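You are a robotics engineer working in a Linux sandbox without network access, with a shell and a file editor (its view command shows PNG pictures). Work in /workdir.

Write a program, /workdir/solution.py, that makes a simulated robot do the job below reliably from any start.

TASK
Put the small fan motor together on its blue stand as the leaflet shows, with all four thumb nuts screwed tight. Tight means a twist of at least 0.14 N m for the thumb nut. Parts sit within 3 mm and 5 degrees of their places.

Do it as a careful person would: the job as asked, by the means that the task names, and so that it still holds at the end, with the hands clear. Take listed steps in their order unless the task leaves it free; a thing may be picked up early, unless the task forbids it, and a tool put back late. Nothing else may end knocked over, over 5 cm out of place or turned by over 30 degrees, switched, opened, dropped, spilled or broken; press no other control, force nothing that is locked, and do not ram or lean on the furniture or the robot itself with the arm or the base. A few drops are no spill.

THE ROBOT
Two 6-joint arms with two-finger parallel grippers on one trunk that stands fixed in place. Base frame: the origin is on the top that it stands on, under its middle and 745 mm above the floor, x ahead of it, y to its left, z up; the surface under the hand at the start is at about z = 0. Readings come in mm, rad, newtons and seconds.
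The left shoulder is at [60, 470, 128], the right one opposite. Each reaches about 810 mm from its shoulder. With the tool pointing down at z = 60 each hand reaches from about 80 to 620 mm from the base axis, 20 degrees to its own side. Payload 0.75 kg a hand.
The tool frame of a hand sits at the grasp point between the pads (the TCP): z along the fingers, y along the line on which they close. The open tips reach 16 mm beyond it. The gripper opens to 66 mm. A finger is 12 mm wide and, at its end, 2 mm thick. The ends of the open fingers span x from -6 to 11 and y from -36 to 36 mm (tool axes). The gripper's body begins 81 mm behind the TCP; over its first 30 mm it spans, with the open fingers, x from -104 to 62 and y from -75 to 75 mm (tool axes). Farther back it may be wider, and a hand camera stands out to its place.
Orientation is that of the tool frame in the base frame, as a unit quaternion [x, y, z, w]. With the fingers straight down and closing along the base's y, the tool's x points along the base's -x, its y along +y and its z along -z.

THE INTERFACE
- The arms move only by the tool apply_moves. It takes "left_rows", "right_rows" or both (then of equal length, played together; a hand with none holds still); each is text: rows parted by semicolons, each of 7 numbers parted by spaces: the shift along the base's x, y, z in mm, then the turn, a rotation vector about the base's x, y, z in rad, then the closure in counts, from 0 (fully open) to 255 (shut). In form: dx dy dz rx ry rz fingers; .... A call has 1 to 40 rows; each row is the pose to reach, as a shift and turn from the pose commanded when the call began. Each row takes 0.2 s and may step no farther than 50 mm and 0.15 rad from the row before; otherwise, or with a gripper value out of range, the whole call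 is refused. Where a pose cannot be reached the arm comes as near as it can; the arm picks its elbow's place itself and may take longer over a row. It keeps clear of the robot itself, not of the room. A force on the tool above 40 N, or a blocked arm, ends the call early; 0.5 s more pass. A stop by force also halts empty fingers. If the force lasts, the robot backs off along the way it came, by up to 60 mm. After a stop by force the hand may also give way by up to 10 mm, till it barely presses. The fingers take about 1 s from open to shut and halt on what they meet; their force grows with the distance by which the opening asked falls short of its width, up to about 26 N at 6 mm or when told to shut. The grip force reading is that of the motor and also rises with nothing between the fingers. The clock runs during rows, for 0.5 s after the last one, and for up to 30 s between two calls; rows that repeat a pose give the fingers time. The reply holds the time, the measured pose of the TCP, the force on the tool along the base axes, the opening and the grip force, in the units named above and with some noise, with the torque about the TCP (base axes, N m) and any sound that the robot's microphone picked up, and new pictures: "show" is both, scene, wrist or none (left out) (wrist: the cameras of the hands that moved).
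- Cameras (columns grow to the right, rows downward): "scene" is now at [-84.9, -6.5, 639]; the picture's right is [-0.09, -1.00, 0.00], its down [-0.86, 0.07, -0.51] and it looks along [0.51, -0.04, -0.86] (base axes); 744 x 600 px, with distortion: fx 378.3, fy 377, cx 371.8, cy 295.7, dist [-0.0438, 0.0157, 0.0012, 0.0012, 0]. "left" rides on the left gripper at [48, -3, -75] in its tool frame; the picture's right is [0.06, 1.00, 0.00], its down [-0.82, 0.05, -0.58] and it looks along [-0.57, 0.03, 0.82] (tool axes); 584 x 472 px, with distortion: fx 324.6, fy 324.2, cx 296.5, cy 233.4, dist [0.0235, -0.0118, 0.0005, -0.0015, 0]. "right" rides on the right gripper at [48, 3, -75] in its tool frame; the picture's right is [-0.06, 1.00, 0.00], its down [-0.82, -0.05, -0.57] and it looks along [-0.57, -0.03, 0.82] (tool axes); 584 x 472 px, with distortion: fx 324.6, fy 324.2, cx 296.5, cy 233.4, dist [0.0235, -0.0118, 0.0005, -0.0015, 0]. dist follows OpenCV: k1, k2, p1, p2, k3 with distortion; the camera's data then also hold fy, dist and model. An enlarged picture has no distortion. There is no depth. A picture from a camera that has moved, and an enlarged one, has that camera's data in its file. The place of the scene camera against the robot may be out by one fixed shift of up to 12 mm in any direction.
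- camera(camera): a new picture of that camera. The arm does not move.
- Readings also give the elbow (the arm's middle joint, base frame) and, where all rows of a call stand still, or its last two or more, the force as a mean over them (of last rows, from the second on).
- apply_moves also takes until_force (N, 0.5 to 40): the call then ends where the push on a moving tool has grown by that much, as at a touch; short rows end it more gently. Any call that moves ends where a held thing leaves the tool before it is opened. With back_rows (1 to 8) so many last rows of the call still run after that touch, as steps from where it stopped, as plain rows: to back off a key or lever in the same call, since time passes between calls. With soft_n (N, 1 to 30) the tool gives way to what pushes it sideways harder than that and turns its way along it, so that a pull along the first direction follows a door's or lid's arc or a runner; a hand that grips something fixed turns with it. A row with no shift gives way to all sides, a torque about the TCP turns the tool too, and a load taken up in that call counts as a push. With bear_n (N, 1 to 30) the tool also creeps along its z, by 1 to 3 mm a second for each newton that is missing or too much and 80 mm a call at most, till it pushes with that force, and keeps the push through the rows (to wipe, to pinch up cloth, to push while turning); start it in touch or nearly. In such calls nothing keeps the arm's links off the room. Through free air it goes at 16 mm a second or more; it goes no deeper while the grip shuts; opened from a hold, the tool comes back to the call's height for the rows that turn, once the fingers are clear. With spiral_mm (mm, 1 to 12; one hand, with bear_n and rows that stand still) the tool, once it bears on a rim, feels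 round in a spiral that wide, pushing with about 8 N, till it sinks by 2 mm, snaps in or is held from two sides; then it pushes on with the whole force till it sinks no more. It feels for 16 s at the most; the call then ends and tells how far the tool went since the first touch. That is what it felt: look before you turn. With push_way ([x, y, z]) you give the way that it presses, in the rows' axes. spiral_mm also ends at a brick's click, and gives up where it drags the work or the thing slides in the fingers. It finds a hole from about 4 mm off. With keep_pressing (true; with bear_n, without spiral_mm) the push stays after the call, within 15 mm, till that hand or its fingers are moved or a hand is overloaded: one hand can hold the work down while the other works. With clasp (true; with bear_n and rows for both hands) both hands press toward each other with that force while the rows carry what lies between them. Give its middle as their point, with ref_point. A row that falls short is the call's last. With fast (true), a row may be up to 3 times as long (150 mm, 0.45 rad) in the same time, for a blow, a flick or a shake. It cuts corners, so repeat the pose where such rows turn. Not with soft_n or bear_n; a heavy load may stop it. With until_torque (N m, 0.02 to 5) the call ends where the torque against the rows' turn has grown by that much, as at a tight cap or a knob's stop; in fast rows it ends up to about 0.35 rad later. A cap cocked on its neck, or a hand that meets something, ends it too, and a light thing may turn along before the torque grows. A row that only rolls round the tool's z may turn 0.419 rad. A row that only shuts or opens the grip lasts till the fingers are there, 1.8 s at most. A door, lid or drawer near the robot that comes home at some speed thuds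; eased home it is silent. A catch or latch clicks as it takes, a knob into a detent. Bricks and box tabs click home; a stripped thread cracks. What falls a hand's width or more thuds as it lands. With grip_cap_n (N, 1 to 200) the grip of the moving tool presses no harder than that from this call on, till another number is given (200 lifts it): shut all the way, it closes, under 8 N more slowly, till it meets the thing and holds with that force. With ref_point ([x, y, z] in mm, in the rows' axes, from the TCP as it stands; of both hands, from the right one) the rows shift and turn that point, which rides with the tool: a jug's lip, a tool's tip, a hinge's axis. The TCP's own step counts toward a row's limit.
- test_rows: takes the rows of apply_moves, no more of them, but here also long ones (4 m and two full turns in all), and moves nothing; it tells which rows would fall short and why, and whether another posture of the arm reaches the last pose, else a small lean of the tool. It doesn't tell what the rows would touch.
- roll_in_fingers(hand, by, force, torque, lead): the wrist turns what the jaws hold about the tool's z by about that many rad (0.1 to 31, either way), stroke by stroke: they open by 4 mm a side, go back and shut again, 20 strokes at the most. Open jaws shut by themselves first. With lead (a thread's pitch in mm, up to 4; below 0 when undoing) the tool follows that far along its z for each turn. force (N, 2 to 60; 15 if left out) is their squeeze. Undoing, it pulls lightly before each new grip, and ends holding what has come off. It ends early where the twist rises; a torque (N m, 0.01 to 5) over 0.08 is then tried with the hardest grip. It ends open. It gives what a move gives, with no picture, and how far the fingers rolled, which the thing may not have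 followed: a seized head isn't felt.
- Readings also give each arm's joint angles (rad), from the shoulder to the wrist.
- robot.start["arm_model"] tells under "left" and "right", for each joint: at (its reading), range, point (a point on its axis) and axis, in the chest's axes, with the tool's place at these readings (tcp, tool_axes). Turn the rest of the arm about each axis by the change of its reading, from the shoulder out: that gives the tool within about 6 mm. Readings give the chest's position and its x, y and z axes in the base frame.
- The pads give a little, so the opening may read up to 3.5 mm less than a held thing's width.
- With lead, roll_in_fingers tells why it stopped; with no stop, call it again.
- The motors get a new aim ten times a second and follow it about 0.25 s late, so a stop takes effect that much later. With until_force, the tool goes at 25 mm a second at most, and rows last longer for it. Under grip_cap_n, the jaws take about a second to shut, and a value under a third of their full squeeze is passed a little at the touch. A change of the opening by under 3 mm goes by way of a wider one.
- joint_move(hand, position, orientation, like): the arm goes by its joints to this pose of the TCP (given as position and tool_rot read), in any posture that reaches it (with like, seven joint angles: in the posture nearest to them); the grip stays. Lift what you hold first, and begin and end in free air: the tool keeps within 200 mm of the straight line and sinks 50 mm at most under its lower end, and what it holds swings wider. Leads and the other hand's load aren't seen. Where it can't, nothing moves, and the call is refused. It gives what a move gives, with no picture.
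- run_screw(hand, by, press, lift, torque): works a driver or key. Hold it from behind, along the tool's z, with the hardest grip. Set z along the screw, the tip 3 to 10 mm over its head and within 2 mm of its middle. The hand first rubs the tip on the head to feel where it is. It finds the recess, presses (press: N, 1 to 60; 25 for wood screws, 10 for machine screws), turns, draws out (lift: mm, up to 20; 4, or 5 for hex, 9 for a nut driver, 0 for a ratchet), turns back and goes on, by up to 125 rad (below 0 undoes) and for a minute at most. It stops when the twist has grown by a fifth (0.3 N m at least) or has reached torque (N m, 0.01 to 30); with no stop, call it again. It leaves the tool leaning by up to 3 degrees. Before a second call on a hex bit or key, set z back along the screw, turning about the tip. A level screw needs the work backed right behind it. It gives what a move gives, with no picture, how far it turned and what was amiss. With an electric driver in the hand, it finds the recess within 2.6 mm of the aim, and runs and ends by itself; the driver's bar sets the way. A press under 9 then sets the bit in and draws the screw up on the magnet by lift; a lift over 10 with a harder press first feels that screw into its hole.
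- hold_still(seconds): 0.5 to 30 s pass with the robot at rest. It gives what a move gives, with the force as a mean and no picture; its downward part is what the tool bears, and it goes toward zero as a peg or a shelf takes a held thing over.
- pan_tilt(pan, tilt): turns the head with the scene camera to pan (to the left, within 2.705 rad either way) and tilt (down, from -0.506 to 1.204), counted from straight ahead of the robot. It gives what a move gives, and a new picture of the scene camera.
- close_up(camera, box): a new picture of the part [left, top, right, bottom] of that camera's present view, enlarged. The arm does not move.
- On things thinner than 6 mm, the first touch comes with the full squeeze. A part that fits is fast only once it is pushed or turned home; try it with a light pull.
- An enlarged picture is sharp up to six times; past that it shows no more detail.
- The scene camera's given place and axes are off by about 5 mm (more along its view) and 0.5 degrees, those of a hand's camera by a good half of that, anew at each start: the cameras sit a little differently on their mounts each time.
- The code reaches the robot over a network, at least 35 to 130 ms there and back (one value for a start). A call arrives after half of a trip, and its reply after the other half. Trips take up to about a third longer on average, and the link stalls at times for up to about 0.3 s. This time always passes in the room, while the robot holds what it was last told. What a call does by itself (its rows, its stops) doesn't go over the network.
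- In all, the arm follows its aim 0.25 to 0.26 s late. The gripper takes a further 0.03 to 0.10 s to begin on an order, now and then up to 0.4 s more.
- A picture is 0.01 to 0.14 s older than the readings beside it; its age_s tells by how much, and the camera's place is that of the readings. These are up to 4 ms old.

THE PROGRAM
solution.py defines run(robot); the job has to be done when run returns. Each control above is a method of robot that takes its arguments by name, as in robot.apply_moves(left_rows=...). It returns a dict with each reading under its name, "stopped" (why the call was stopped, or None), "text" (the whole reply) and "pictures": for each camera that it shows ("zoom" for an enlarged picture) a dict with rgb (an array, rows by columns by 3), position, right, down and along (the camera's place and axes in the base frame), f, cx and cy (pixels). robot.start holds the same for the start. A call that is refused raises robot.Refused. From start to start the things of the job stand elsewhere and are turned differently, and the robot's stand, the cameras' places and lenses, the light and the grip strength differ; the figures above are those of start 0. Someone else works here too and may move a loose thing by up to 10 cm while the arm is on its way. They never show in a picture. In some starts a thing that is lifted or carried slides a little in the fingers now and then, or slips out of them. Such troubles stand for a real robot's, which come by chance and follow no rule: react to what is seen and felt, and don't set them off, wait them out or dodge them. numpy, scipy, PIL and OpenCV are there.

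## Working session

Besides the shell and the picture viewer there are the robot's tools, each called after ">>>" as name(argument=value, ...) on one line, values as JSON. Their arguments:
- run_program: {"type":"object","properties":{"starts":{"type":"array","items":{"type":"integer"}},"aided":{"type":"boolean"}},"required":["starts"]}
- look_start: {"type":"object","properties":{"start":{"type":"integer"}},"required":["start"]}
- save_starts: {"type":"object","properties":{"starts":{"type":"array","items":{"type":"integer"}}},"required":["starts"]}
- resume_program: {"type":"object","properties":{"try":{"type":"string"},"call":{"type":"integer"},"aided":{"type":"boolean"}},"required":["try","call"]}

Start 0 reads:
time: 0.0
left_position: [298.5, 293.6, 349.6]
left_tool_rot: [0.001, 1.0, 0.004, -0.005]
left_wrist_force: [0.8, 0.2, 0.0]
left_torque: [0.01, -0.03, -0.03]
left_gripper_width: 65.9
left_finger_force: 0.0
left_joint angles: [0.637, -0.12, 0.0, 1.293, 0.0, 1.983, 0.635]
left_elbow: [76.1, 456.9, 433.6]
right_position: [289.1, -0.5, 228.6]
right_tool_rot: [-0.002, 1.0, -0.008, -0.004]
right_wrist_force: [0.1, -1.0, 0.0]
right_torque: [-0.01, -0.01, 0.02]
right_gripper_width: 66.1
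right_finger_force: 0.1
right_joint angles: [1.117, 0.815, 0.0, 0.278, 0.002, 2.066, 1.114]
right_elbow: [174.0, -239.0, 289.2]
chest position: [0.2, 0.1, 127.9]
chest axes: [[1.0, 0.0004, 0.0], [-0.0004, 1.0, 0.0], [0.0, 0.0, 1.0]]
head pan, tilt: [-0.086, 1.035]
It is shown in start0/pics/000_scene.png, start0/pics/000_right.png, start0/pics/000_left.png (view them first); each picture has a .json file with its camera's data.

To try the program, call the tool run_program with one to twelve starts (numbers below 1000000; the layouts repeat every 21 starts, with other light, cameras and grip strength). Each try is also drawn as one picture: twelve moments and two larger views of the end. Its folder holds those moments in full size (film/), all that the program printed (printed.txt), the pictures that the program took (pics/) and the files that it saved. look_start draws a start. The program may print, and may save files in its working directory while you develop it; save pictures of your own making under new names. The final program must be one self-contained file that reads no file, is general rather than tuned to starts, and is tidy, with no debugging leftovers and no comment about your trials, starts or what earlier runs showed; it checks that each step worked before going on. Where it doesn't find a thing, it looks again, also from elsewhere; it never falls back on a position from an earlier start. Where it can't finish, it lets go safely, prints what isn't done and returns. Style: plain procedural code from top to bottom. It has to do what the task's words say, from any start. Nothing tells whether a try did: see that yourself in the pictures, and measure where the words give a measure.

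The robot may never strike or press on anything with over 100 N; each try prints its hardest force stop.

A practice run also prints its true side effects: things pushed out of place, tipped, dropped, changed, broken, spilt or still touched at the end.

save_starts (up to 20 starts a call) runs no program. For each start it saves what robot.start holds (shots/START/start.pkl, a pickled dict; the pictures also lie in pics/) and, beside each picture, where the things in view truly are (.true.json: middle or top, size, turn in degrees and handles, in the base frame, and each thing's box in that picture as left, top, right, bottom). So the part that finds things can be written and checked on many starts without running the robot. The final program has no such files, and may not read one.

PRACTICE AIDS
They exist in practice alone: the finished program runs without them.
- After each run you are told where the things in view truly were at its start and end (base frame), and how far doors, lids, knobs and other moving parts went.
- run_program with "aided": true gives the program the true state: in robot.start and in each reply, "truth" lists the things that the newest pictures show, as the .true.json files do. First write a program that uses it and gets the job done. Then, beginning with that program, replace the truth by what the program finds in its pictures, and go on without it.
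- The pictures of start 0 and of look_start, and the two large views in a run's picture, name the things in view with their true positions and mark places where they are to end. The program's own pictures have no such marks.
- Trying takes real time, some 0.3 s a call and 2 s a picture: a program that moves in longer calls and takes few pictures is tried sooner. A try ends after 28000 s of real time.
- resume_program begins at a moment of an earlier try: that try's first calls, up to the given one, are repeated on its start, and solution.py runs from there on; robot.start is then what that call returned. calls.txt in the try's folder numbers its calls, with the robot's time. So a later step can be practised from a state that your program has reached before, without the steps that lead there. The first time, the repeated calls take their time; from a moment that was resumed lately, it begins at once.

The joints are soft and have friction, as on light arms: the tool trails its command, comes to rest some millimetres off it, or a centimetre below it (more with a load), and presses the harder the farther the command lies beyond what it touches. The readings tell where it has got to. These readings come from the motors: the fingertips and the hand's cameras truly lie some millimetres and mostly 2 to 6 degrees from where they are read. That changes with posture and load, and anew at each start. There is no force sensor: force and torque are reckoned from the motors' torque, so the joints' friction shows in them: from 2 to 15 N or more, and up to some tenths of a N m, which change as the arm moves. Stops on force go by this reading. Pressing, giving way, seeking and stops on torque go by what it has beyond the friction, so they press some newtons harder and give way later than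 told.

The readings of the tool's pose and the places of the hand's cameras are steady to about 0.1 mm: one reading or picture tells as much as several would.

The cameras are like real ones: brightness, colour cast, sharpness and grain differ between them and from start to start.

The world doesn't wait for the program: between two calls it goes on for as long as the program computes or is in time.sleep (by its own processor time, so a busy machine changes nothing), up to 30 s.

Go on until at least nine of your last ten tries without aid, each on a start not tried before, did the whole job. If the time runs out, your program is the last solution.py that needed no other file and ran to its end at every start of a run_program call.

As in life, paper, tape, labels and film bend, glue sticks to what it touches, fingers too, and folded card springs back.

```bash
cd /workdir && ls -laR . | head -60 && cat start0/pics/*.json; nproc; free -g; python3 -V; pip list 2>/dev/null
```

```text
.:
total 16
drwxr-xr-x  4 agent agent 4096 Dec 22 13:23 .
drwxr-xr-x 22 root  root  4096 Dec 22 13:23 ..
drwxr-xr-x  2 agent agent 4096 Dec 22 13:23 pics
drwxr-xr-x  3 agent agent 4096 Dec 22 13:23 start0

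./pics:
total 8
drwxr-xr-x 2 agent agent 4096 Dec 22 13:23 .
drwxr-xr-x 4 agent agent 4096 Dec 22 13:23 ..

./start0:
total 12
drwxr-xr-x 3 agent agent 4096 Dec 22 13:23 .
drwxr-xr-x 4 agent agent 4096 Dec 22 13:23 ..
drwxr-xr-x 2 agent agent 4096 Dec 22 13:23 pics

./start0/pics:
total 1268
drwxr-xr-x 2 agent agent   4096 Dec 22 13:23 .
drwxr-xr-x 3 agent agent   4096 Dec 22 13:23 ..
-rw-r--r-- 1 agent agent    273 Jan  1  1970 000_left.json
-rw-r--r-- 1 agent agent 340974 Jan  1  1970 000_left.png
-rw-r--r-- 1 agent agent    274 Jan  1  1970 000_right.json
-rw-r--r-- 1 agent agent 340981 Jan  1  1970 000_right.png
-rw-r--r-- 1 agent agent    271 Jan  1  1970 000_scene.json
-rw-r--r-- 1 agent agent 587477 Jan  1  1970 000_scene.png
{"position": [251.6, 290.5, 424.6], "right": [-0.0593, 0.9981, 0.0105], "down": [0.8224, 0.043, 0.5673], "along": [0.5659, 0.0423, -0.8234], "f": 324.6, "cx": 296.5, "cy": 233.4, "fy": 324.2, "dist": [0.0235, -0.0118, 0.0005, -0.0015, 0], "model": "radial", "age_s": 0.033}{"position": [242.0, 3.8, 304.2], "right": [0.0558, 0.9984, -0.0144], "down": [0.8211, -0.0377, 0.5695], "along": [0.5681, -0.0436, -0.8218], "f": 324.6, "cx": 296.5, "cy": 233.4, "fy": 324.2, "dist": [0.0235, -0.0118, 0.0005, -0.0015, 0], "model": "radial", "age_s": 0.018}{"position": [-84.9, -6.5, 639.0], "right": [-0.0852, -0.9964, 0.0], "down": [-0.8569, 0.0733, -0.5103], "along": [0.5084, -0.0435, -0.86], "f": 378.3, "cx": 371.8, "cy": 295.7, "fy": 377.0, "dist": [-0.0438, 0.0157, 0.0012, 0.0012, 0], "model": "radial", "age_s": 0.033}2
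               total        used        free      shared  buff/cache   available
Mem:               3           0           3           0           0           3
Swap:              0           0           0
Python 3.13.15
```

View /workdir/start0/pics/000_scene.png

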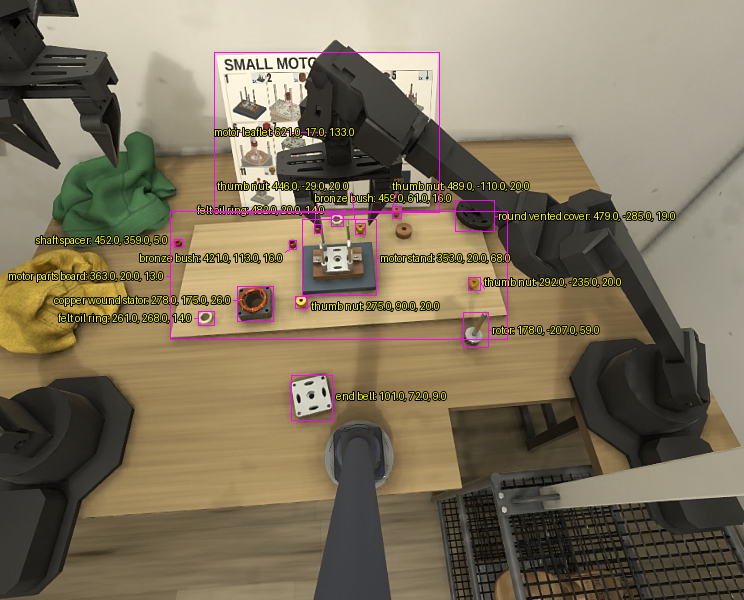

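View /workdir/start0/pics/000_right.png

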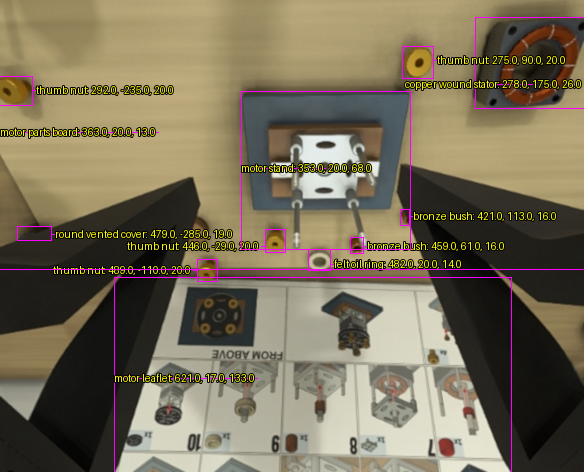

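View /workdir/start0/pics/000_left.png

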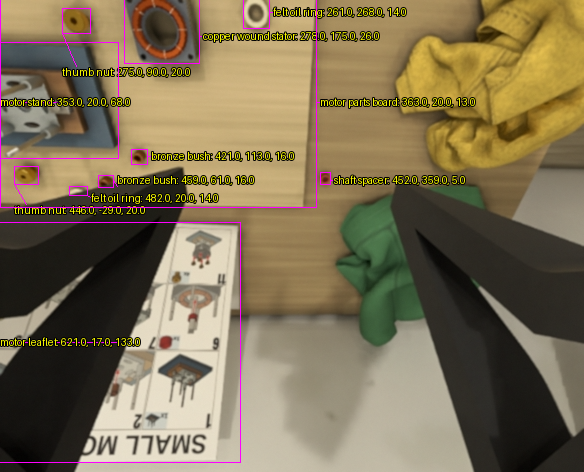

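>>> save_starts(starts=[0,1,2,3,4,5,6,7,8,9,10,11,12,13,14,15,16,17,18,19])

```text
shots/0: start.pkl, pics/000_scene.true.json, pics/000_right.true.json, pics/000_left.true.json
shots/1: start.pkl, pics/000_scene.true.json, pics/000_right.true.json, pics/000_left.true.json
shots/2: start.pkl, pics/000_scene.true.json, pics/000_right.true.json, pics/000_left.true.json
shots/3: start.pkl, pics/000_scene.true.json, pics/000_right.true.json, pics/000_left.true.json
shots/4: start.pkl, pics/000_scene.true.json, pics/000_right.true.json, pics/000_left.true.json
shots/5: start.pkl, pics/000_scene.true.json, pics/000_right.true.json, pics/000_left.true.json
shots/6: start.pkl, pics/000_scene.true.json, pics/000_right.true.json, pics/000_left.true.json
shots/7: start.pkl, pics/000_scene.true.json, pics/000_right.true.json, pics/000_left.true.json
shots/8: start.pkl, pics/000_scene.true.json, pics/000_right.true.json, pics/000_left.true.json
shots/9: start.pkl, pics/000_scene.true.json, pics/000_right.true.json, pics/000_left.true.json
shots/10: start.pkl, pics/000_scene.true.json, pics/000_right.true.json, pics/000_left.true.json
shots/11: start.pkl, pics/000_scene.true.json, pics/000_right.true.json, pics/000_left.true.json
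shots/12: start.pkl, pics/000_scene.true.json, pics/000_right.true.json, pics/000_left.true.json
shots/13: start.pkl, pics/000_scene.true.json, pics/000_right.true.json, pics/000_left.true.json
shots/14: start.pkl, pics/000_scene.true.json, pics/000_right.true.json, pics/000_left.true.json
shots/15: start.pkl, pics/000_scene.true.json, pics/000_right.true.json, pics/000_left.true.json
shots/16: start.pkl, pics/000_scene.true.json, pics/000_right.true.json, pics/000_left.true.json
shots/17: start.pkl, pics/000_scene.true.json, pics/000_right.true.json, pics/000_left.true.json
shots/18: start.pkl, pics/000_scene.true.json, pics/000_right.true.json, pics/000_left.true.json
shots/19: start.pkl, pics/000_scene.true.json, pics/000_right.true.json, pics/000_left.true.json
```

```bash
cd /workdir && ls shots/0 shots/0/pics && cat shots/0/pics/000_scene.true.json && python3 -c "
import pickle
d=pickle.load(open('shots/0/start.pkl','rb'))
for k,v in d.items():
    if k=='pictures':
        for c,p in v.items():
            print(c,{a:(b if a!='rgb' else b.shape) for a,b in p.items()})
    else: print(k,':',v)
"; python3 -c "
import cv2,scipy,numpy,PIL
print(cv2.__version__,scipy.__version__,numpy.__version__,PIL.__version__)
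import importlib
for m in ['matplotlib','sklearn','torch','mujoco','numba','skimage']:
    try: importlib.import_module(m); print(m,'ok')
    except Exception as e: print(m,'no')
"; which gcc g++ cc
```

```text
shots/0:
pics
start.pkl

shots/0/pics:
000_left.json
000_left.png
000_left.true.json
000_right.json
000_right.png
000_right.true.json
000_scene.json
000_scene.png
000_scene.true.json
{"time_s": 0.0, "things": [{"name": "bronze bush", "centre": [421.0, 113.0, 16.0], "size": [14.0, 14.0, 14.0], "yaw": 125.0, "tilt": 0, "foot_top_z": [9.0, 23.0], "box": [289, 240, 296, 249]}, {"name": "felt oil ring", "centre": [482.0, 20.0, 14.0], "size": [26.0, 26.0, 9.0], "yaw": -1.0, "tilt": 0, "foot_top_z": [9.0, 18.0], "box": [331, 214, 343, 226]}, {"name": "bronze bush", "centre": [459.0, 61.0, 16.0], "size": [14.0, 14.0, 14.0], "yaw": 116.0, "tilt": 0, "foot_top_z": [9.0, 23.0], "box": [314, 224, 321, 233]}, {"name": "felt oil ring", "centre": [261.0, 268.0, 14.0], "size": [26.0, 26.0, 9.0], "yaw": -3.0, "tilt": 0, "foot_top_z": [9.0, 18.0], "box": [198, 311, 214, 325]}, {"name": "copper wound stator", "centre": [278.0, 175.0, 26.0], "size": [58.0, 58.0, 34.0], "yaw": 3.0, "tilt": 0, "foot_top_z": [9.0, 43.0], "box": [237, 286, 273, 321]}, {"name": "rotor", "centre": [178.0, -207.0, 59.0], "size": [30.0, 30.0, 118.0], "yaw": 99.0, "tilt": 0, "foot_top_z": [0.0, 118.0], "box": [463, 312, 488, 347]}, {"name": "shaft spacer", "centre": [452.0, 359.0, 5.0], "size": [14.0, 14.0, 9.0], "yaw": 79.0, "tilt": 0, "foot_top_z": [0.0, 9.0], "box": [174, 239, 182, 247]}, {"name": "end bell", "centre": [101.0, 72.0, 9.0], "size": [58.0, 58.0, 18.0], "yaw": 11.0, "tilt": 0, "foot_top_z": [0.0, 18.0], "box": [291, 375, 332, 420]}, {"name": "round vented cover", "centre": [479.0, -285.0, 19.0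], "size": [88.0, 88.0, 26.0], "yaw": -72.0, "tilt": 10, "foot_top_z": [-2.0, 39.0], "box": [455, 200, 494, 231]}, {"name": "thumb nut", "centre": [275.0, 90.0, 20.0], "size": [20.0, 20.0, 22.0], "yaw": 87.0, "tilt": 0, "foot_top_z": [9.0, 31.0], "box": [295, 296, 307, 308]}, {"name": "thumb nut", "centre": [489.0, -110.0, 20.0], "size": [20.0, 20.0, 22.0], "yaw": 100.0, "tilt": 0, "foot_top_z": [9.0, 31.0], "box": [392, 206, 401, 218]}, {"name": "thumb nut", "centre": [292.0, -235.0, 20.0], "size": [20.0, 20.0, 22.0], "yaw": -117.0, "tilt": 0, "foot_top_z": [9.0, 31.0], "box": [468, 277, 480, 290]}, {"name": "thumb nut", "centre": [446.0, -29.0, 20.0], "size": [20.0, 20.0, 22.0], "yaw": 162.0, "tilt": 0, "foot_top_z": [9.0, 31.0], "box": [355, 223, 365, 234]}, {"name": "motor stand", "centre": [353.0, 20.0, 68.0], "size": [140.0, 110.0, 118.0], "yaw": -90.0, "tilt": 0, "foot_top_z": [9.0, 127.0], "box": [302, 219, 376, 295]}, {"name": "motor parts board", "centre": [363.0, 20.0, 13.0], "size": [620.0, 270.0, 25.0], "yaw": -90.0, "tilt": 0, "foot_top_z": [0.0, 25.0], "box": [170, 211, 507, 339]}, {"name": "motor leaflet", "centre": [621.0, 17.0, 133.0], "size": [420.0, 193.0, 265.0], "yaw": -93.0, "tilt": 0, "foot_top_z": [0.0, 265.0], "box": [214, 52, 439, 212]}]}stopped : None
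text : time: 0.0
left_position: [298.5, 293.6, 349.6]
left_tool_rot: [0.001, 1.0, 0.004, -0.005]
left_wrist_force: [0.8, 0.2, 0.0]
left_torque: [0.01, -0.03, -0.03]
left_gripper_width: 65.9
left_finger_force: 0.0
left_joint angles: [0.637, -0.12, 0.0, 1.293, 0.0, 1.983, 0.635]
left_elbow: [76.1, 456.9, 433.6]
right_position: [289.1, -0.5, 228.6]
right_tool_rot: [-0.002, 1.0, -0.008, -0.004]
right_wrist_force: [0.1, -1.0, 0.0]
right_torque: [-0.01, -0.01, 0.02]
right_gripper_width: 66.1
right_finger_force: 0.1
right_joint angles: [1.117, 0.815, 0.0, 0.278, 0.002, 2.066, 1.114]
right_elbow: [174.0, -239.0, 289.2]
chest position: [0.2, 0.1, 127.9]
chest axes: [[1.0, 0.0004, 0.0], [-0.0004, 1.0, 0.0], [0.0, 0.0, 1.0]]
head pan, tilt: [-0.086, 1.035]
time : 0.0
left_position : [298.5, 293.6, 349.6]
left_tool_rot : [0.001, 1.0, 0.004, -0.005]
left_wrist_force : [0.8, 0.2, 0.0]
left_torque : [0.01, -0.03, -0.03]
left_gripper_width : 65.9
left_finger_force : 0.0
left_joint angles : [0.637, -0.12, 0.0, 1.293, 0.0, 1.983, 0.635]
left_elbow : [76.1, 456.9, 433.6]
right_position : [289.1, -0.5, 228.6]
right_tool_rot : [-0.002, 1.0, -0.008, -0.004]
right_wrist_force : [0.1, -1.0, 0.0]
right_torque : [-0.01, -0.01, 0.02]
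right_gripper_width : 66.1
right_finger_force : 0.1
right_joint angles : [1.117, 0.815, 0.0, 0.278, 0.002, 2.066, 1.114]
right_elbow : [174.0, -239.0, 289.2]
chest position : [0.2, 0.1, 127.9]
chest axes : [[1.0, 0.0004, 0.0], [-0.0004, 1.0, 0.0], [0.0, 0.0, 1.0]]
head pan, tilt : [-0.086, 1.035]
scene {'position': array([-84.9,  -6.5, 639. ]), 'right': array([-0.0852, -0.9964,  0.    ]), 'down': array([-0.8569,  0.0733, -0.5103]), 'along': array([ 0.5084, -0.0435, -0.86  ]), 'f': 378.3, 'cx': 371.8, 'cy': 295.7, 'fy': 377.0, 'dist': array([-0.0438,  0.0157,  0.0012,  0.0012,  0.    ]), 'model': 'radial', 'age_s': 0.033, 'rgb': (600, 744, 3)}
right {'position': array([242. ,   3.8, 304.2]), 'right': array([ 0.0558,  0.9984, -0.0144]), 'down': array([ 0.8211, -0.0377,  0.5695]), 'along': array([ 0.5681, -0.0436, -0.8218]), 'f': 324.6, 'cx': 296.5, 'cy': 233.4, 'fy': 324.2, 'dist': array([ 0.0235, -0.0118,  0.0005, -0.0015,  0.    ]), 'model': 'radial', 'age_s': 0.018, 'rgb': (472, 584, 3)}
left {'position': array([251.6, 290.5, 424.6]), 'right': array([-0.0593,  0.9981,  0.0105]), 'down': array([0.8224, 0.043 , 0.5673]), 'along': array([ 0.5659,  0.0423, -0.8234]), 'f': 324.6, 'cx': 296.5, 'cy': 233.4, 'fy': 324.2, 'dist': array([ 0.0235, -0.0118,  0.0005, -0.0015,  0.    ]), 'model': 'radial', 'age_s': 0.033, 'rgb': (472, 584, 3)}
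arm_model : {'left': {'at': [0.63739, -0.12043, 0.0, 1.29399, -0.00052, 1.98234, 0.63495], 'range': [[-3.05433, 3.05433], [-1.81514, 1.22173], [0.0, 0.0], [0.03491, 3.10669], [-3.05433, 3.05433], [-1.8326, 2.19911], [-3.05433, 3.05433]], 'point': [[60.0, 470.0, -48.0], [60.0, 470.0, 0.0], [60.0, 470.0, 0.0], [78.5, 456.3, 305.0], [226.8, 346.5, 382.4], [300.9, 291.6, 421.1], [299.7, 292.6, 316.3]], 'axis': [[0.0, 0.0, -1.0], [0.5952, 0.8036, 0.0], [0.0, 0.0, 0.0], [0.5952, 0.8036, 0.0], [-0.741, 0.5488, -0.3869], [0.595, 0.8037, 0.0005], [0.0112, -0.0089, 0.9999]], 'slides': [False, False, False, False, False, False, False], 'tcp': [298.7, 293.4, 221.4], 'tool_axes': [[-0.9999, 0.0014, 0.0104], [0.0015, 1.0, 0.0089], [-0.0104, 0.0089, -0.9999]]}, 'right': {'at': [1.11649, 0.81577, 0.0, 0.27733, 0.0014, 2.0656, 1.11352], 'range': [[-3.05433, 3.05433], [-1.81514, 1.22173], [0.0, 0.0], [0.03491, 3.10669], [-3.05433, 3.05433], [-1.8326, 2.19911], [-3.05433, 3.05433]], 'point': [[60.0, -470.0, -48.0], [60.0, -470.0, 0.0], [60.0, -470.0, 0.0], [173.8, -237.0, 162.2], [251.7, -77.4, 254.2], [290.7, 2.4, 300.2], [289.8, 0.8, 195.4]], 'axis': [[0.0, 0.0, 1.0], [-0.8986, 0.4388, 0.0], [0.0, 0.0, 0.0], [-0.8986, 0.4388, 0.0], [0.3897, 0.798, 0.4597], [-0.8988, 0.4383, 0.0012], [-0.0086, -0.0149, -0.9999]], 'slides': [False, False, False, False, False, False, False], 'tcp': [289.1, -0.6, 100.4], 'tool_axes': [[-1.0, -0.0027, 0.0079], [-0.0028, 0.9999, -0.0149], [-0.0078, -0.0149, -0.9999]]}}
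4.12.0 1.16.1 2.3.5 12.3.0
matplotlib no
sklearn no
torch no
mujoco ok
numba no
skimage nowhich: no gcc in (/usr/local/sbin:/usr/local/bin:/usr/sbin:/usr/bin:/sbin:/bin)
which: no g++ in (/usr/local/sbin:/usr/local/bin:/usr/sbin:/usr/bin:/sbin:/bin)
which: no cc in (/usr/local/sbin:/usr/local/bin:/usr/sbin:/usr/bin:/sbin:/bin)
```

>>> save_starts(starts=[20,21,22,23,24,25,26,27,28,29,30,31,32,33,34,35,36,37,38,39])

```text
shots/20: start.pkl, pics/000_scene.true.json, pics/000_right.true.json, pics/000_left.true.json
shots/21: start.pkl, pics/000_scene.true.json, pics/000_right.true.json, pics/000_left.true.json
shots/22: start.pkl, pics/000_scene.true.json, pics/000_right.true.json, pics/000_left.true.json
shots/23: start.pkl, pics/000_scene.true.json, pics/000_right.true.json, pics/000_left.true.json
shots/24: start.pkl, pics/000_scene.true.json, pics/000_right.true.json, pics/000_left.true.json
shots/25: start.pkl, pics/000_scene.true.json, pics/000_right.true.json, pics/000_left.true.json
shots/26: start.pkl, pics/000_scene.true.json, pics/000_right.true.json, pics/000_left.true.json
shots/27: start.pkl, pics/000_scene.true.json, pics/000_right.true.json, pics/000_left.true.json
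shots/28: start.pkl, pics/000_scene.true.json, pics/000_right.true.json, pics/000_left.true.json
shots/29: start.pkl, pics/000_scene.true.json, pics/000_right.true.json, pics/000_left.true.json
shots/30: start.pkl, pics/000_scene.true.json, pics/000_right.true.json, pics/000_left.true.json
shots/31: start.pkl, pics/000_scene.true.json, pics/000_right.true.json, pics/000_left.true.json
shots/32: start.pkl, pics/000_scene.true.json, pics/000_right.true.json, pics/000_left.true.json
shots/33: start.pkl, pics/000_scene.true.json, pics/000_right.true.json, pics/000_left.true.json
shots/34: start.pkl, pics/000_scene.true.json, pics/000_right.true.json, pics/000_left.true.json
shots/35: start.pkl, pics/000_scene.true.json, pics/000_right.true.json, pics/000_left.true.json
shots/36: start.pkl, pics/000_scene.true.json, pics/000_right.true.json, pics/000_left.true.json
shots/37: start.pkl, pics/000_scene.true.json, pics/000_right.true.json, pics/000_left.true.json
shots/38: start.pkl, pics/000_scene.true.json, pics/000_right.true.json, pics/000_left.true.json
shots/39: start.pkl, pics/000_scene.true.json, pics/000_right.true.json, pics/000_left.true.json
```

```bash
cd /workdir && mkdir -p view && python3 -c "
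import pickle,cv2,numpy as np
for j in range(4):
    ims=[pickle.load(open(f'shots/{i}/start.pkl','rb'))['pictures']['scene']['rgb'][:,:,::-1].copy() for i in range(j*6,j*6+6)]
    for k,im in enumerate(ims): cv2.putText(im,str(j*6+k),(10,30),0,1,(0,0,255),2)
    cv2.imwrite(f'view/m{j}.png',np.vstack([np.hstack(ims[:3]),np.hstack(ims[3:])]))
"
python3 -c "
import json,pickle
for i in range(23):
    T={}
    for c in ['scene','left','right']:
        for t in json.load(open(f'/workdir/shots/{i}/pics/000_{c}.true.json'))['things']:
            T[(t['name'],tuple(t['centre']))]=t
    d=pickle.load(open(f'/workdir/shots/{i}/start.pkl','rb'))
    print('==',i,d['left_position'],d['right_position'],d['head pan, tilt'],d['pictures']['scene']['position'],d['chest position'])
    print('; '.join('%s %s y%d t%d'%(k[0].split()[-1],[int(v) for v in k[1]],t['yaw'],t['tilt']) for k,t in sorted(T.items())))
"
```

```text
== 0 [298.5, 293.6, 349.6] [289.1, -0.5, 228.6] [-0.086, 1.035] [-84.9  -6.5 639. ] [0.2, 0.1, 127.9]
bush [421, 113, 16] y125 t0; bush [459, 61, 16] y116 t0; stator [278, 175, 26] y3 t0; bell [101, 72, 9] y11 t0; ring [261, 268, 14] y-3 t0; ring [482, 20, 14] y-1 t0; leaflet [621, 17, 133] y-93 t0; board [363, 20, 13] y-90 t0; stand [353, 20, 68] y-90 t0; rotor [178, -207, 59] y99 t0; cover [479, -285, 19] y-72 t10; spacer [452, 359, 5] y79 t0; nut [275, 90, 20] y87 t0; nut [292, -235, 20] y-117 t0; nut [446, -29, 20] y162 t0; nut [489, -110, 20] y100 t0
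== 1 [296.3, 192.8, 254.1] [343.5, -79.7, 229.5] [0.218, 1.131] [-94.   14.6 632.2] [-0.2, -0.1, 127.9]
bush [261, -80, 16] y45 t0; bush [514, 309, 7] y89 t90; stator [393, 401, 22] y-170 t13; bell [482, 401, 14] y-101 t10; ring [245, -16, 14] y-10 t0; ring [349, 176, 14] y-47 t0; leaflet [630, 193, 133] y-90 t0; board [363, 70, 13] y-90 t0; stand [353, 70, 68] y-90 t0; rotor [193, 93, 59] y-33 t0; cover [243, -218, 22] y85 t13; spacer [257, 369, 14] y178 t0; nut [179, 164, 11] y-145 t0; nut [321, -200, 20] y5 t0; nut [379, -153, 20] y-111 t0; nut [423, -210, 20] y-32 t0
== 2 [334.3, 111.6, 229.9] [312.9, -164.0, 287.4] [0.115, 0.92] [-76.7   9.6 648.2] [0.1, -0.1, 127.8]
bush [442, -150, 16] y85 t0; bush [471, -70, 16] y-131 t0; stator [154, 331, 17] y-179 t0; bell [209, 203, 14] y-5 t11; ring [333, -84, 14] y41 t0; ring [401, 188, 14] y92 t0; leaflet [627, 38, 133] y-91 t0; board [363, 20, 13] y-90 t0; stand [353, 20, 68] y-90 t0; rotor [188, -15, 59] y-79 t0; cover [433, -287, 20] y-80 t6; spacer [481, 29, 14] y-13 t0; nut [139, 37, 11] y-141 t0; nut [269, -17, 20] y54 t0; nut [410, -120, 20] y1 t0; nut [446, 24, 20] y136 t0
== 3 [330.3, 123.6, 274.4] [324.6, -139.1, 230.7] [0.058, 1.012] [-83.    4.4 640.7] [0.1, 0.0, 127.8]
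bush [141, 18, 7] y-38 t0; bush [169, 96, 7] y-70 t0; stator [421, 250, 26] y68 t0; bell [509, 282, 14] y167 t11; ring [169, 155, 5] y-114 t0; ring [441, -84, 14] y45 t0; leaflet [616, 3, 133] y-91 t0; board [363, 20, 13] y-90 t0; stand [353, 20, 68] y-90 t0; rotor [268, 102, 68] y98 t0; cover [403, -210, 22] y-179 t0; spacer [287, 355, 5] y65 t0; nut [261, -267, 20] y-146 t0; nut [360, -81, 20] y46 t0; nut [383, -130, 20] y-62 t0; nut [483, 92, 20] y-160 t0
== 4 [306.5, 175.2, 264.1] [318.2, -152.9, 252.9] [0.333, 0.929] [-81.3  27.2 647.4] [-0.0, -0.0, 128.2]
bush [229, 35, 16] y130 t0; bush [321, 285, 16] y-17 t0; stator [350, -67, 26] y140 t0; bell [320, 406, 14] y1 t10; ring [458, 37, 14] y138 t0; ring [479, 254, 14] y-85 t0; leaflet [615, 91, 133] y-89 t0; board [363, 70, 13] y-90 t0; stand [353, 70, 68] y-90 t0; rotor [475, 150, 68] y-95 t0; cover [510, -215, 18] y52 t8; spacer [181, 209, 5] y142 t0; nut [195, -124, 11] y86 t0; nut [264, 148, 20] y-123 t0; nut [282, -99, 20] y-24 t0; nut [334, -220, 20] y0 t0
== 5 [393.4, 337.3, 230.9] [351.7, -37.1, 229.5] [0.152, 0.904] [-76.   12.9 649.6] [0.1, -0.2, 127.9]
bush [169, 144, 7] y-13 t0; bush [281, 307, 16] y-161 t0; stator [371, 435, 17] y-35 t0; bell [249, 194, 18] y-110 t0; ring [245, -4, 14] y-105 t0; ring [364, 195, 14] y46 t0; leaflet [622, 29, 133] y-93 t0; board [363, 70, 13] y-90 t0; stand [353, 70, 68] y-90 t0; rotor [462, 26, 68] y63 t0; cover [330, -249, 19] y-68 t11; spacer [208, 365, 5] y-4 t0; nut [160, -56, 11] y-77 t0; nut [164, -133, 11] y-5 t0; nut [418, -279, 11] y118 t0; nut [485, 118, 20] y-167 t0
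== 6 [360.1, 210.2, 230.4] [340.1, -91.6, 229.3] [0.154, 1.124] [-92.6  10.5 632.6] [-0.1, 0.1, 127.8]
bush [178, 361, 7] y10 t0; bush [460, 91, 16] y20 t0; stator [374, 166, 26] y80 t0; bell [218, 217, 14] y3 t11; ring [171, -59, 5] y-4 t0; ring [413, 406, 5] y84 t0; leaflet [619, -30, 133] y-88 t0; board [363, 20, 13] y-90 t0; stand [353, 20, 68] y-90 t0; rotor [403, -157, 68] y0 t0; cover [335, -287, 22] y-145 t0; spacer [242, 11, 14] y105 t0; nut [182, 29, 11] y130 t0; nut [444, -66, 20] y63 t0; nut [476, -237, 20] y24 t0; nut [486, 42, 20] y-147 t0
== 7 [357.0, 216.3, 230.6] [330.9, -122.5, 230.3] [0.133, 0.965] [-80.1  10.8 644.5] [0.0, -0.1, 127.9]
bush [177, 214, 7] y26 t0; bush [386, 411, 7] y135 t0; stator [549, 288, 17] y135 t0; bell [396, 318, 14] y10 t11; ring [180, 170, 5] y110 t0; ring [248, 140, 14] y-74 t0; leaflet [616, 0, 133] y-89 t0; board [363, 20, 13] y-90 t0; stand [353, 20, 68] y-90 t0; rotor [181, -83, 59] y-174 t0; cover [406, -243, 22] y-22 t0; spacer [264, 39, 14] y-37 t0; nut [170, -231, 11] y-26 t0; nut [216, -115, 9] y107 t74; nut [246, -221, 20] y81 t0; nut [321, -265, 20] y104 t0
== 8 [350.8, 342.6, 265.0] [287.2, -24.7, 229.4] [0.113, 0.963] [-79.8   9.  644.6] [-0.0, -0.1, 127.9]Traceback (most recent call last):
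  File "<string>", line 10, in <module>
    print('; '.join('%s %s y%d t%d'%(k[0].split()[-1],[int(v) for v in k[1]],t['yaw'],t['tilt']) for k,t in sorted(T.items())))
          ~~~~~~~~~^^^^^^^^^^^^^^^^^^^^^^^^^^^^^^^^^^^^^^^^^^^^^^^^^^^^^^^^^^^^^^^^^^^^^^^^^^^^^^^^^^^^^^^^^^^^^^^^^^^^^^^^^^^
  File "<string>", line 10, in <genexpr>
    print('; '.join('%s %s y%d t%d'%(k[0].split()[-1],[int(v) for v in k[1]],t['yaw'],t['tilt']) for k,t in sorted(T.items())))
                                                                             ~^^^^^^^
KeyError: 'yaw'
```

View /workdir/view/m0.png

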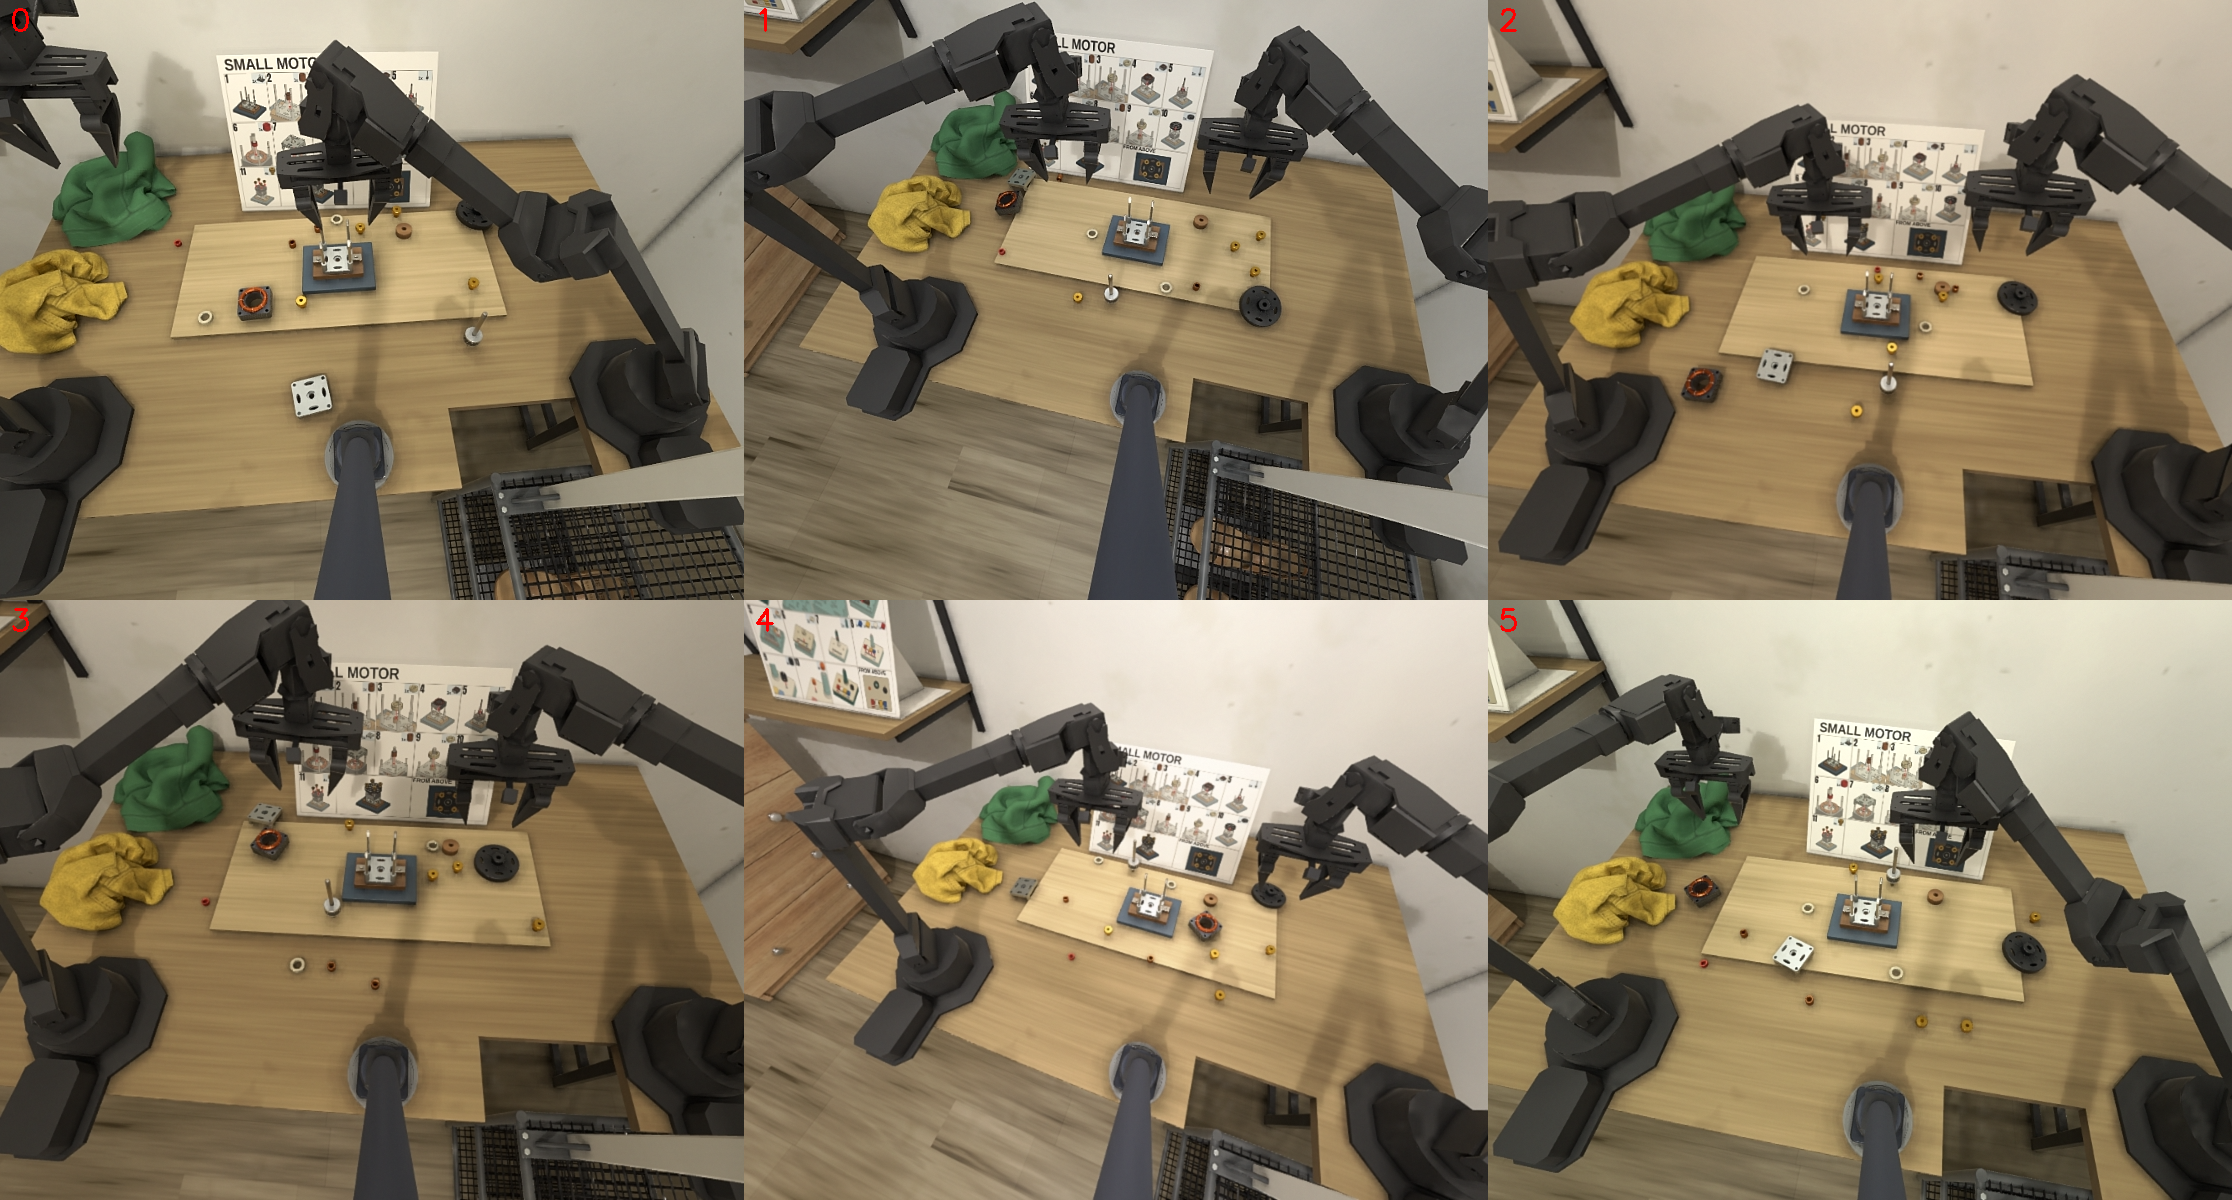

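```bash
cd /workdir && python3 -c "
import json,pickle
for i in range(8,26):
    T={}
    for c in ['scene','left','right']:
        for t in json.load(open(f'/workdir/shots/{i}/pics/000_{c}.true.json'))['things']:
            T[(t['name'],tuple(t.get('centre',t.get('top'))))]=t
    d=pickle.load(open(f'/workdir/shots/{i}/start.pkl','rb'))
    print('==',i,d['left_position'],d['right_position'])
    print('; '.join('%s %s y%d%s'%(k[0].split()[-1],','.join(str(int(v)) for v in k[1]),t.get('yaw',999),' T%d'%t['tilt'] if t.get('tilt') else '') for k,t in sorted(T.items()) if 'board' not in k[0]))
"
cat > solution.py <<'E'
import numpy as np
def run(robot):
    s=robot.start
    lp=np.array(s['left_position']); rp=np.array(s['right_position'])
    dl=np.array([250,430,300])-lp; dr=np.array([250,-430,300])-rp
    n=14
    f=lambda d:';'.join('%f %f %f 0 0 0 0'%tuple(d*(i+1)/n) for i in range(n))
    r=robot.apply_moves(left_rows=f(dl),right_rows=f(dr),show='both')
    print(r['text'])
    r=robot.pan_tilt(pan=0,tilt=0.7)
    print(r['text'])
    p=r['pictures']['scene']
    def proj(P):
        d=np.array(P)-p['position']
        return p['cx']+p['f']*(d@p['right'])/(d@p['along']),p['cy']+p['f']*(d@p['down'])/(d@p['along'])
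    u,v=proj([621,17,133])
    r=robot.close_up(camera='scene',box=[u-124,v-100,u+124,v+100])
    print(r['text'], {k:(v if k!='rgb' else v.shape) for k,v in r['pictures']['zoom'].items()})
    for du in (-55,55):
        for dv in (-30,40):
            robot.close_up(camera='scene',box=[u+du-62,v+dv-50,u+du+62,v+dv+50])
    for P in ([353,20,68],[278,175,26],[178,-207,59],[479,-285,19],[459,0,16]):
        u,v=proj(P)
        robot.close_up(camera='scene',box=[u-62,v-50,u+62,v+50])
E
```

```text
== 8 [350.8, 342.6, 265.0] [287.2, -24.7, 229.4]
bush 176,260,7 y180; bush 178,153,7 y-42; stator 216,89,23 y113 T17; bell 409,416,9 y-167; ring 242,-21,14 y35; ring 432,281,14 y107; stand 353,20,68 y-90; rotor 469,20,68 y72; cover 259,-180,22 y179; spacer 550,336,5 y-99; nut 149,1,11 y69; nut 316,129,20 y-99; nut 347,-94,20 y39; nut 466,128,20 y-126; t-shirt 311,558,32 y999
== 9 [320.0, 148.6, 259.0] [318.5, -151.8, 270.2]
bush 189,-109,7 y70; bush 352,-87,16 y-126; stator 464,144,26 y107; bell 254,345,18 y-50; ring 183,217,5 y48; ring 224,104,11 y-77 T41; leaflet 622,44,133 y-90; stand 353,70,68 y-90; rotor 471,-254,59 y-94; cover 440,-137,22 y96; spacer 454,303,14 y78; nut 127,-25,11 y-71; nut 235,-9,20 y167; nut 335,-261,11 y-70; nut 484,-63,20 y-4
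== 10 [330.8, 122.0, 229.8] [324.0, -139.2, 230.6]
bush 186,121,7 y42; bush 433,65,16 y110; stator 403,197,26 y-178; bell 384,350,14 y91 T11; ring 330,174,14 y-176; ring 433,278,14 y124; leaflet 623,10,133 y-89; stand 353,20,68 y-90; rotor 277,-120,68 y-94; cover 452,-282,22 y31; spacer 230,80,14 y166; nut 165,-199,11 y173; nut 252,159,20 y-170; nut 284,-248,20 y99; nut 322,-184,20 y92
== 11 [308.2, 172.2, 230.7] [312.1, -163.9, 280.2]
bush 179,163,7 y151; bush 233,238,16 y6; stator 419,307,26 y-92; bell 242,389,9 y-83; ring 246,-58,14 y10; ring 255,190,14 y-166; leaflet 631,-15,133 y-89; stand 353,20,68 y-90; rotor 231,49,68 y-4; cover 424,-308,19 y93 T10; spacer 399,199,14 y28; nut 176,-33,11 y75; nut 285,-229,20 y-30; nut 310,-272,20 y-158; nut 459,91,20 y153
== 12 [278.0, 219.1, 312.3] [289.3, -1.9, 229.3]
bush 249,205,16 y-166; bush 434,88,16 y180; stator 216,142,23 y94 T17; bell 436,354,14 y88 T10; ring 181,-105,5 y-28; ring 314,237,14 y-32; leaflet 631,-26,133 y-90; stand 353,20,68 y-90; rotor 239,50,68 y-154; cover 430,-280,21 y-178 T4; spacer 472,136,14 y7; nut 114,-90,11 y-116; nut 139,-28,11 y33; nut 419,152,20 y-92; nut 471,-22,20 y177
== 13 [313.5, 161.9, 230.1] [332.5, -117.5, 229.4]
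bush 259,160,16 y-57; bush 276,-30,16 y114; stator 408,203,26 y-15; bell 143,87,9 y64; ring 452,-20,14 y21; ring 469,106,14 y-167; leaflet 627,31,133 y-89; stand 353,20,68 y-90; rotor 448,-178,68 y171; cover 470,-274,22 y-16; spacer 385,316,14 y-9; nut 153,-46,11 y74; nut 235,-256,20 y4; nut 312,-97,20 y-18; nut 445,-65,20 y109
== 14 [288.0, 205.6, 310.7] [350.4, -43.1, 229.3]
bush 345,243,16 y174; bush 456,188,16 y-142; stator 149,28,17 y105; bell 473,371,14 y44 T11; ring 266,307,14 y-147; ring 357,-33,14 y-153; leaflet 617,78,133 y-91; stand 353,70,68 y-90; rotor 343,-140,68 y-173; cover 475,-252,18 y44 T8; spacer 199,160,5 y20; nut 105,-55,11 y54; nut 234,-38,20 y-118; nut 246,196,20 y-41; nut 260,4,20 y-81
== 15 [305.4, 327.7, 279.6] [395.7, -470.0, 203.5]
bush 144,236,7 y153; bush 193,107,16 y175; stator 225,200,26 y-101; bell 381,371,18 y-25; ring 312,169,14 y-16; ring 413,278,14 y177; leaflet 572,151,133 y-89; stand 303,70,68 y-90; rotor 141,-150,59 y-3; cover 303,-153,22 y-86; spacer 203,427,5 y-132; nut 95,-30,11 y-11; nut 212,42,20 y-113; nut 266,-237,20 y159; nut 280,-57,20 y-173
== 16 [282.8, 308.0, 335.2] [395.8, -470.0, 203.6]
bush 145,111,7 y-67; bush 263,396,7 y-180 T90; stator 536,352,17 y39; bell 195,303,18 y65; ring 305,351,14 y52; ring 329,186,14 y-161; stand 303,70,68 y-90; rotor 403,60,68 y-28; cover 319,-266,18 y16 T8; spacer 326,302,14 y-147; nut 122,147,9 y-39 T72; nut 214,74,20 y19; nut 224,-151,20 y1; nut 425,-57,20 y130; t-shirt 261,608,32 y999
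== 17 [343.1, 421.2, 256.3] [395.5, -469.1, 203.4]
bush 106,52,7 y-25; bush 310,210,16 y-63; stator 242,183,26 y30; bell 360,443,9 y-175; ring 357,339,14 y106; ring 360,187,14 y-149; shorts 601,564,31 y999; stand 353,70,68 y-90; rotor 450,-140,68 y164; cover 337,-242,20 y-76 T12; spacer 253,409,5 y-124; nut 263,51,20 y-118; nut 267,3,20 y-133; nut 378,-65,20 y13; nut 428,-217,20 y124; t-shirt 311,608,32 y999
== 18 [342.4, 81.9, 229.3] [312.5, -163.3, 230.8]
bush 188,-233,7 y47; bush 389,287,16 y85; stator 201,33,18 y-44 T2; bell 267,227,18 y-40; ring 422,337,10 y107 T33; ring 591,251,5 y-5; leaflet 622,3,133 y-92; stand 353,20,68 y-90; rotor 506,-271,59 y54; cover 332,-162,22 y-130; spacer 238,292,14 y-117; nut 394,154,20 y48; nut 400,-328,11 y142; nut 426,-76,20 y95; nut 437,-148,20 y178
== 19 [370.3, 368.9, 279.2] [350.6, -40.2, 229.0]
bush 368,-28,16 y175; bush 434,236,16 y-167; stator 546,346,17 y99; bell 260,286,18 y-127; ring 237,386,10 y29 T34; ring 356,245,14 y-114; leaflet 611,76,133 y-90; stand 353,70,68 y-90; rotor 431,-129,68 y75; cover 396,-257,18 y-108 T10; spacer 220,189,8 y125 T56; nut 195,30,11 y-136; nut 244,96,20 y-27; nut 269,-218,20 y-57; nut 544,-232,11 y-24
== 20 [430.9, 371.8, 230.5] [345.9, -71.6, 228.7]
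bush 327,264,16 y-126; bush 457,348,16 y130; stator 258,448,17 y100; bell 443,207,18 y117; ring 313,-38,14 y-23; ring 478,107,14 y55; shorts 600,565,31 y999; stand 353,70,68 y-90; rotor 443,-201,68 y-27; cover 156,-109,13 y-166; spacer 188,107,5 y-140; nut 235,23,20 y-90; nut 259,114,20 y-56; nut 278,-208,20 y-124; nut 367,-204,20 y-61
== 21 [277.2, 219.9, 309.6] [289.3, -1.9, 228.9]
bush 421,113,16 y125; bush 459,61,16 y116; stator 278,175,26 y3; bell 101,72,9 y11; ring 261,268,14 y-3; ring 482,20,14 y-1; leaflet 621,17,133 y-93; stand 353,20,68 y-90; rotor 178,-207,59 y99; cover 479,-285,19 y-72 T10; spacer 452,359,5 y79; nut 275,90,20 y87; nut 292,-235,20 y-117; nut 446,-29,20 y162; nut 489,-110,20 y100
== 22 [360.0, 211.2, 231.1] [347.5, -63.3, 229.5]
bush 261,-80,16 y45; bush 514,309,7 y89 T90; stator 393,401,22 y-170 T13; bell 482,401,14 y-101 T10; ring 245,-16,14 y-10; ring 349,176,14 y-47; leaflet 630,193,133 y-90; stand 353,70,68 y-90; rotor 193,93,59 y-33; cover 242,-218,22 y85 T13; spacer 257,369,14 y178; nut 180,163,11 y-145; nut 321,-200,20 y5; nut 379,-153,20 y-111; nut 423,-210,20 y-32
== 23 [326.4, 134.2, 268.5] [327.9, -129.8, 264.7]
bush 442,-150,16 y85; bush 471,-70,16 y-131; stator 154,331,17 y-179; bell 209,203,14 y-5 T11; ring 333,-84,14 y41; ring 401,188,14 y91; leaflet 627,38,133 y-91; stand 353,20,68 y-90; rotor 188,-15,59 y-79; cover 433,-287,20 y-80 T6; spacer 481,29,14 y-13; nut 139,37,11 y-141; nut 269,-17,20 y54; nut 410,-120,20 y1; nut 446,24,20 y136
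== 24 [312.4, 163.6, 230.5] [320.2, -148.3, 230.4]
bush 141,18,7 y-38; bush 169,96,7 y-70; stator 421,250,26 y68; bell 509,282,14 y167 T11; ring 169,155,5 y-114; ring 441,-84,14 y45; leaflet 616,3,133 y-91; stand 353,20,68 y-90; rotor 268,102,68 y98; cover 403,-210,22 y-179; spacer 287,355,5 y65; nut 261,-267,20 y-146; nut 360,-81,20 y46; nut 383,-130,20 y-62; nut 483,92,20 y-160
== 25 [363.5, 204.7, 230.6] [330.1, -124.8, 230.0]
bush 229,35,16 y130; bush 321,285,16 y-17; stator 350,-67,26 y140; bell 320,406,14 y1 T10; ring 458,37,14 y138; ring 479,254,14 y-85; leaflet 615,91,133 y-89; stand 353,70,68 y-90; rotor 475,150,68 y-95; cover 510,-215,18 y52 T8; spacer 181,209,5 y142; nut 195,-124,11 y86; nut 264,148,20 y-123; nut 282,-99,20 y-24; nut 334,-220,20 y0
```

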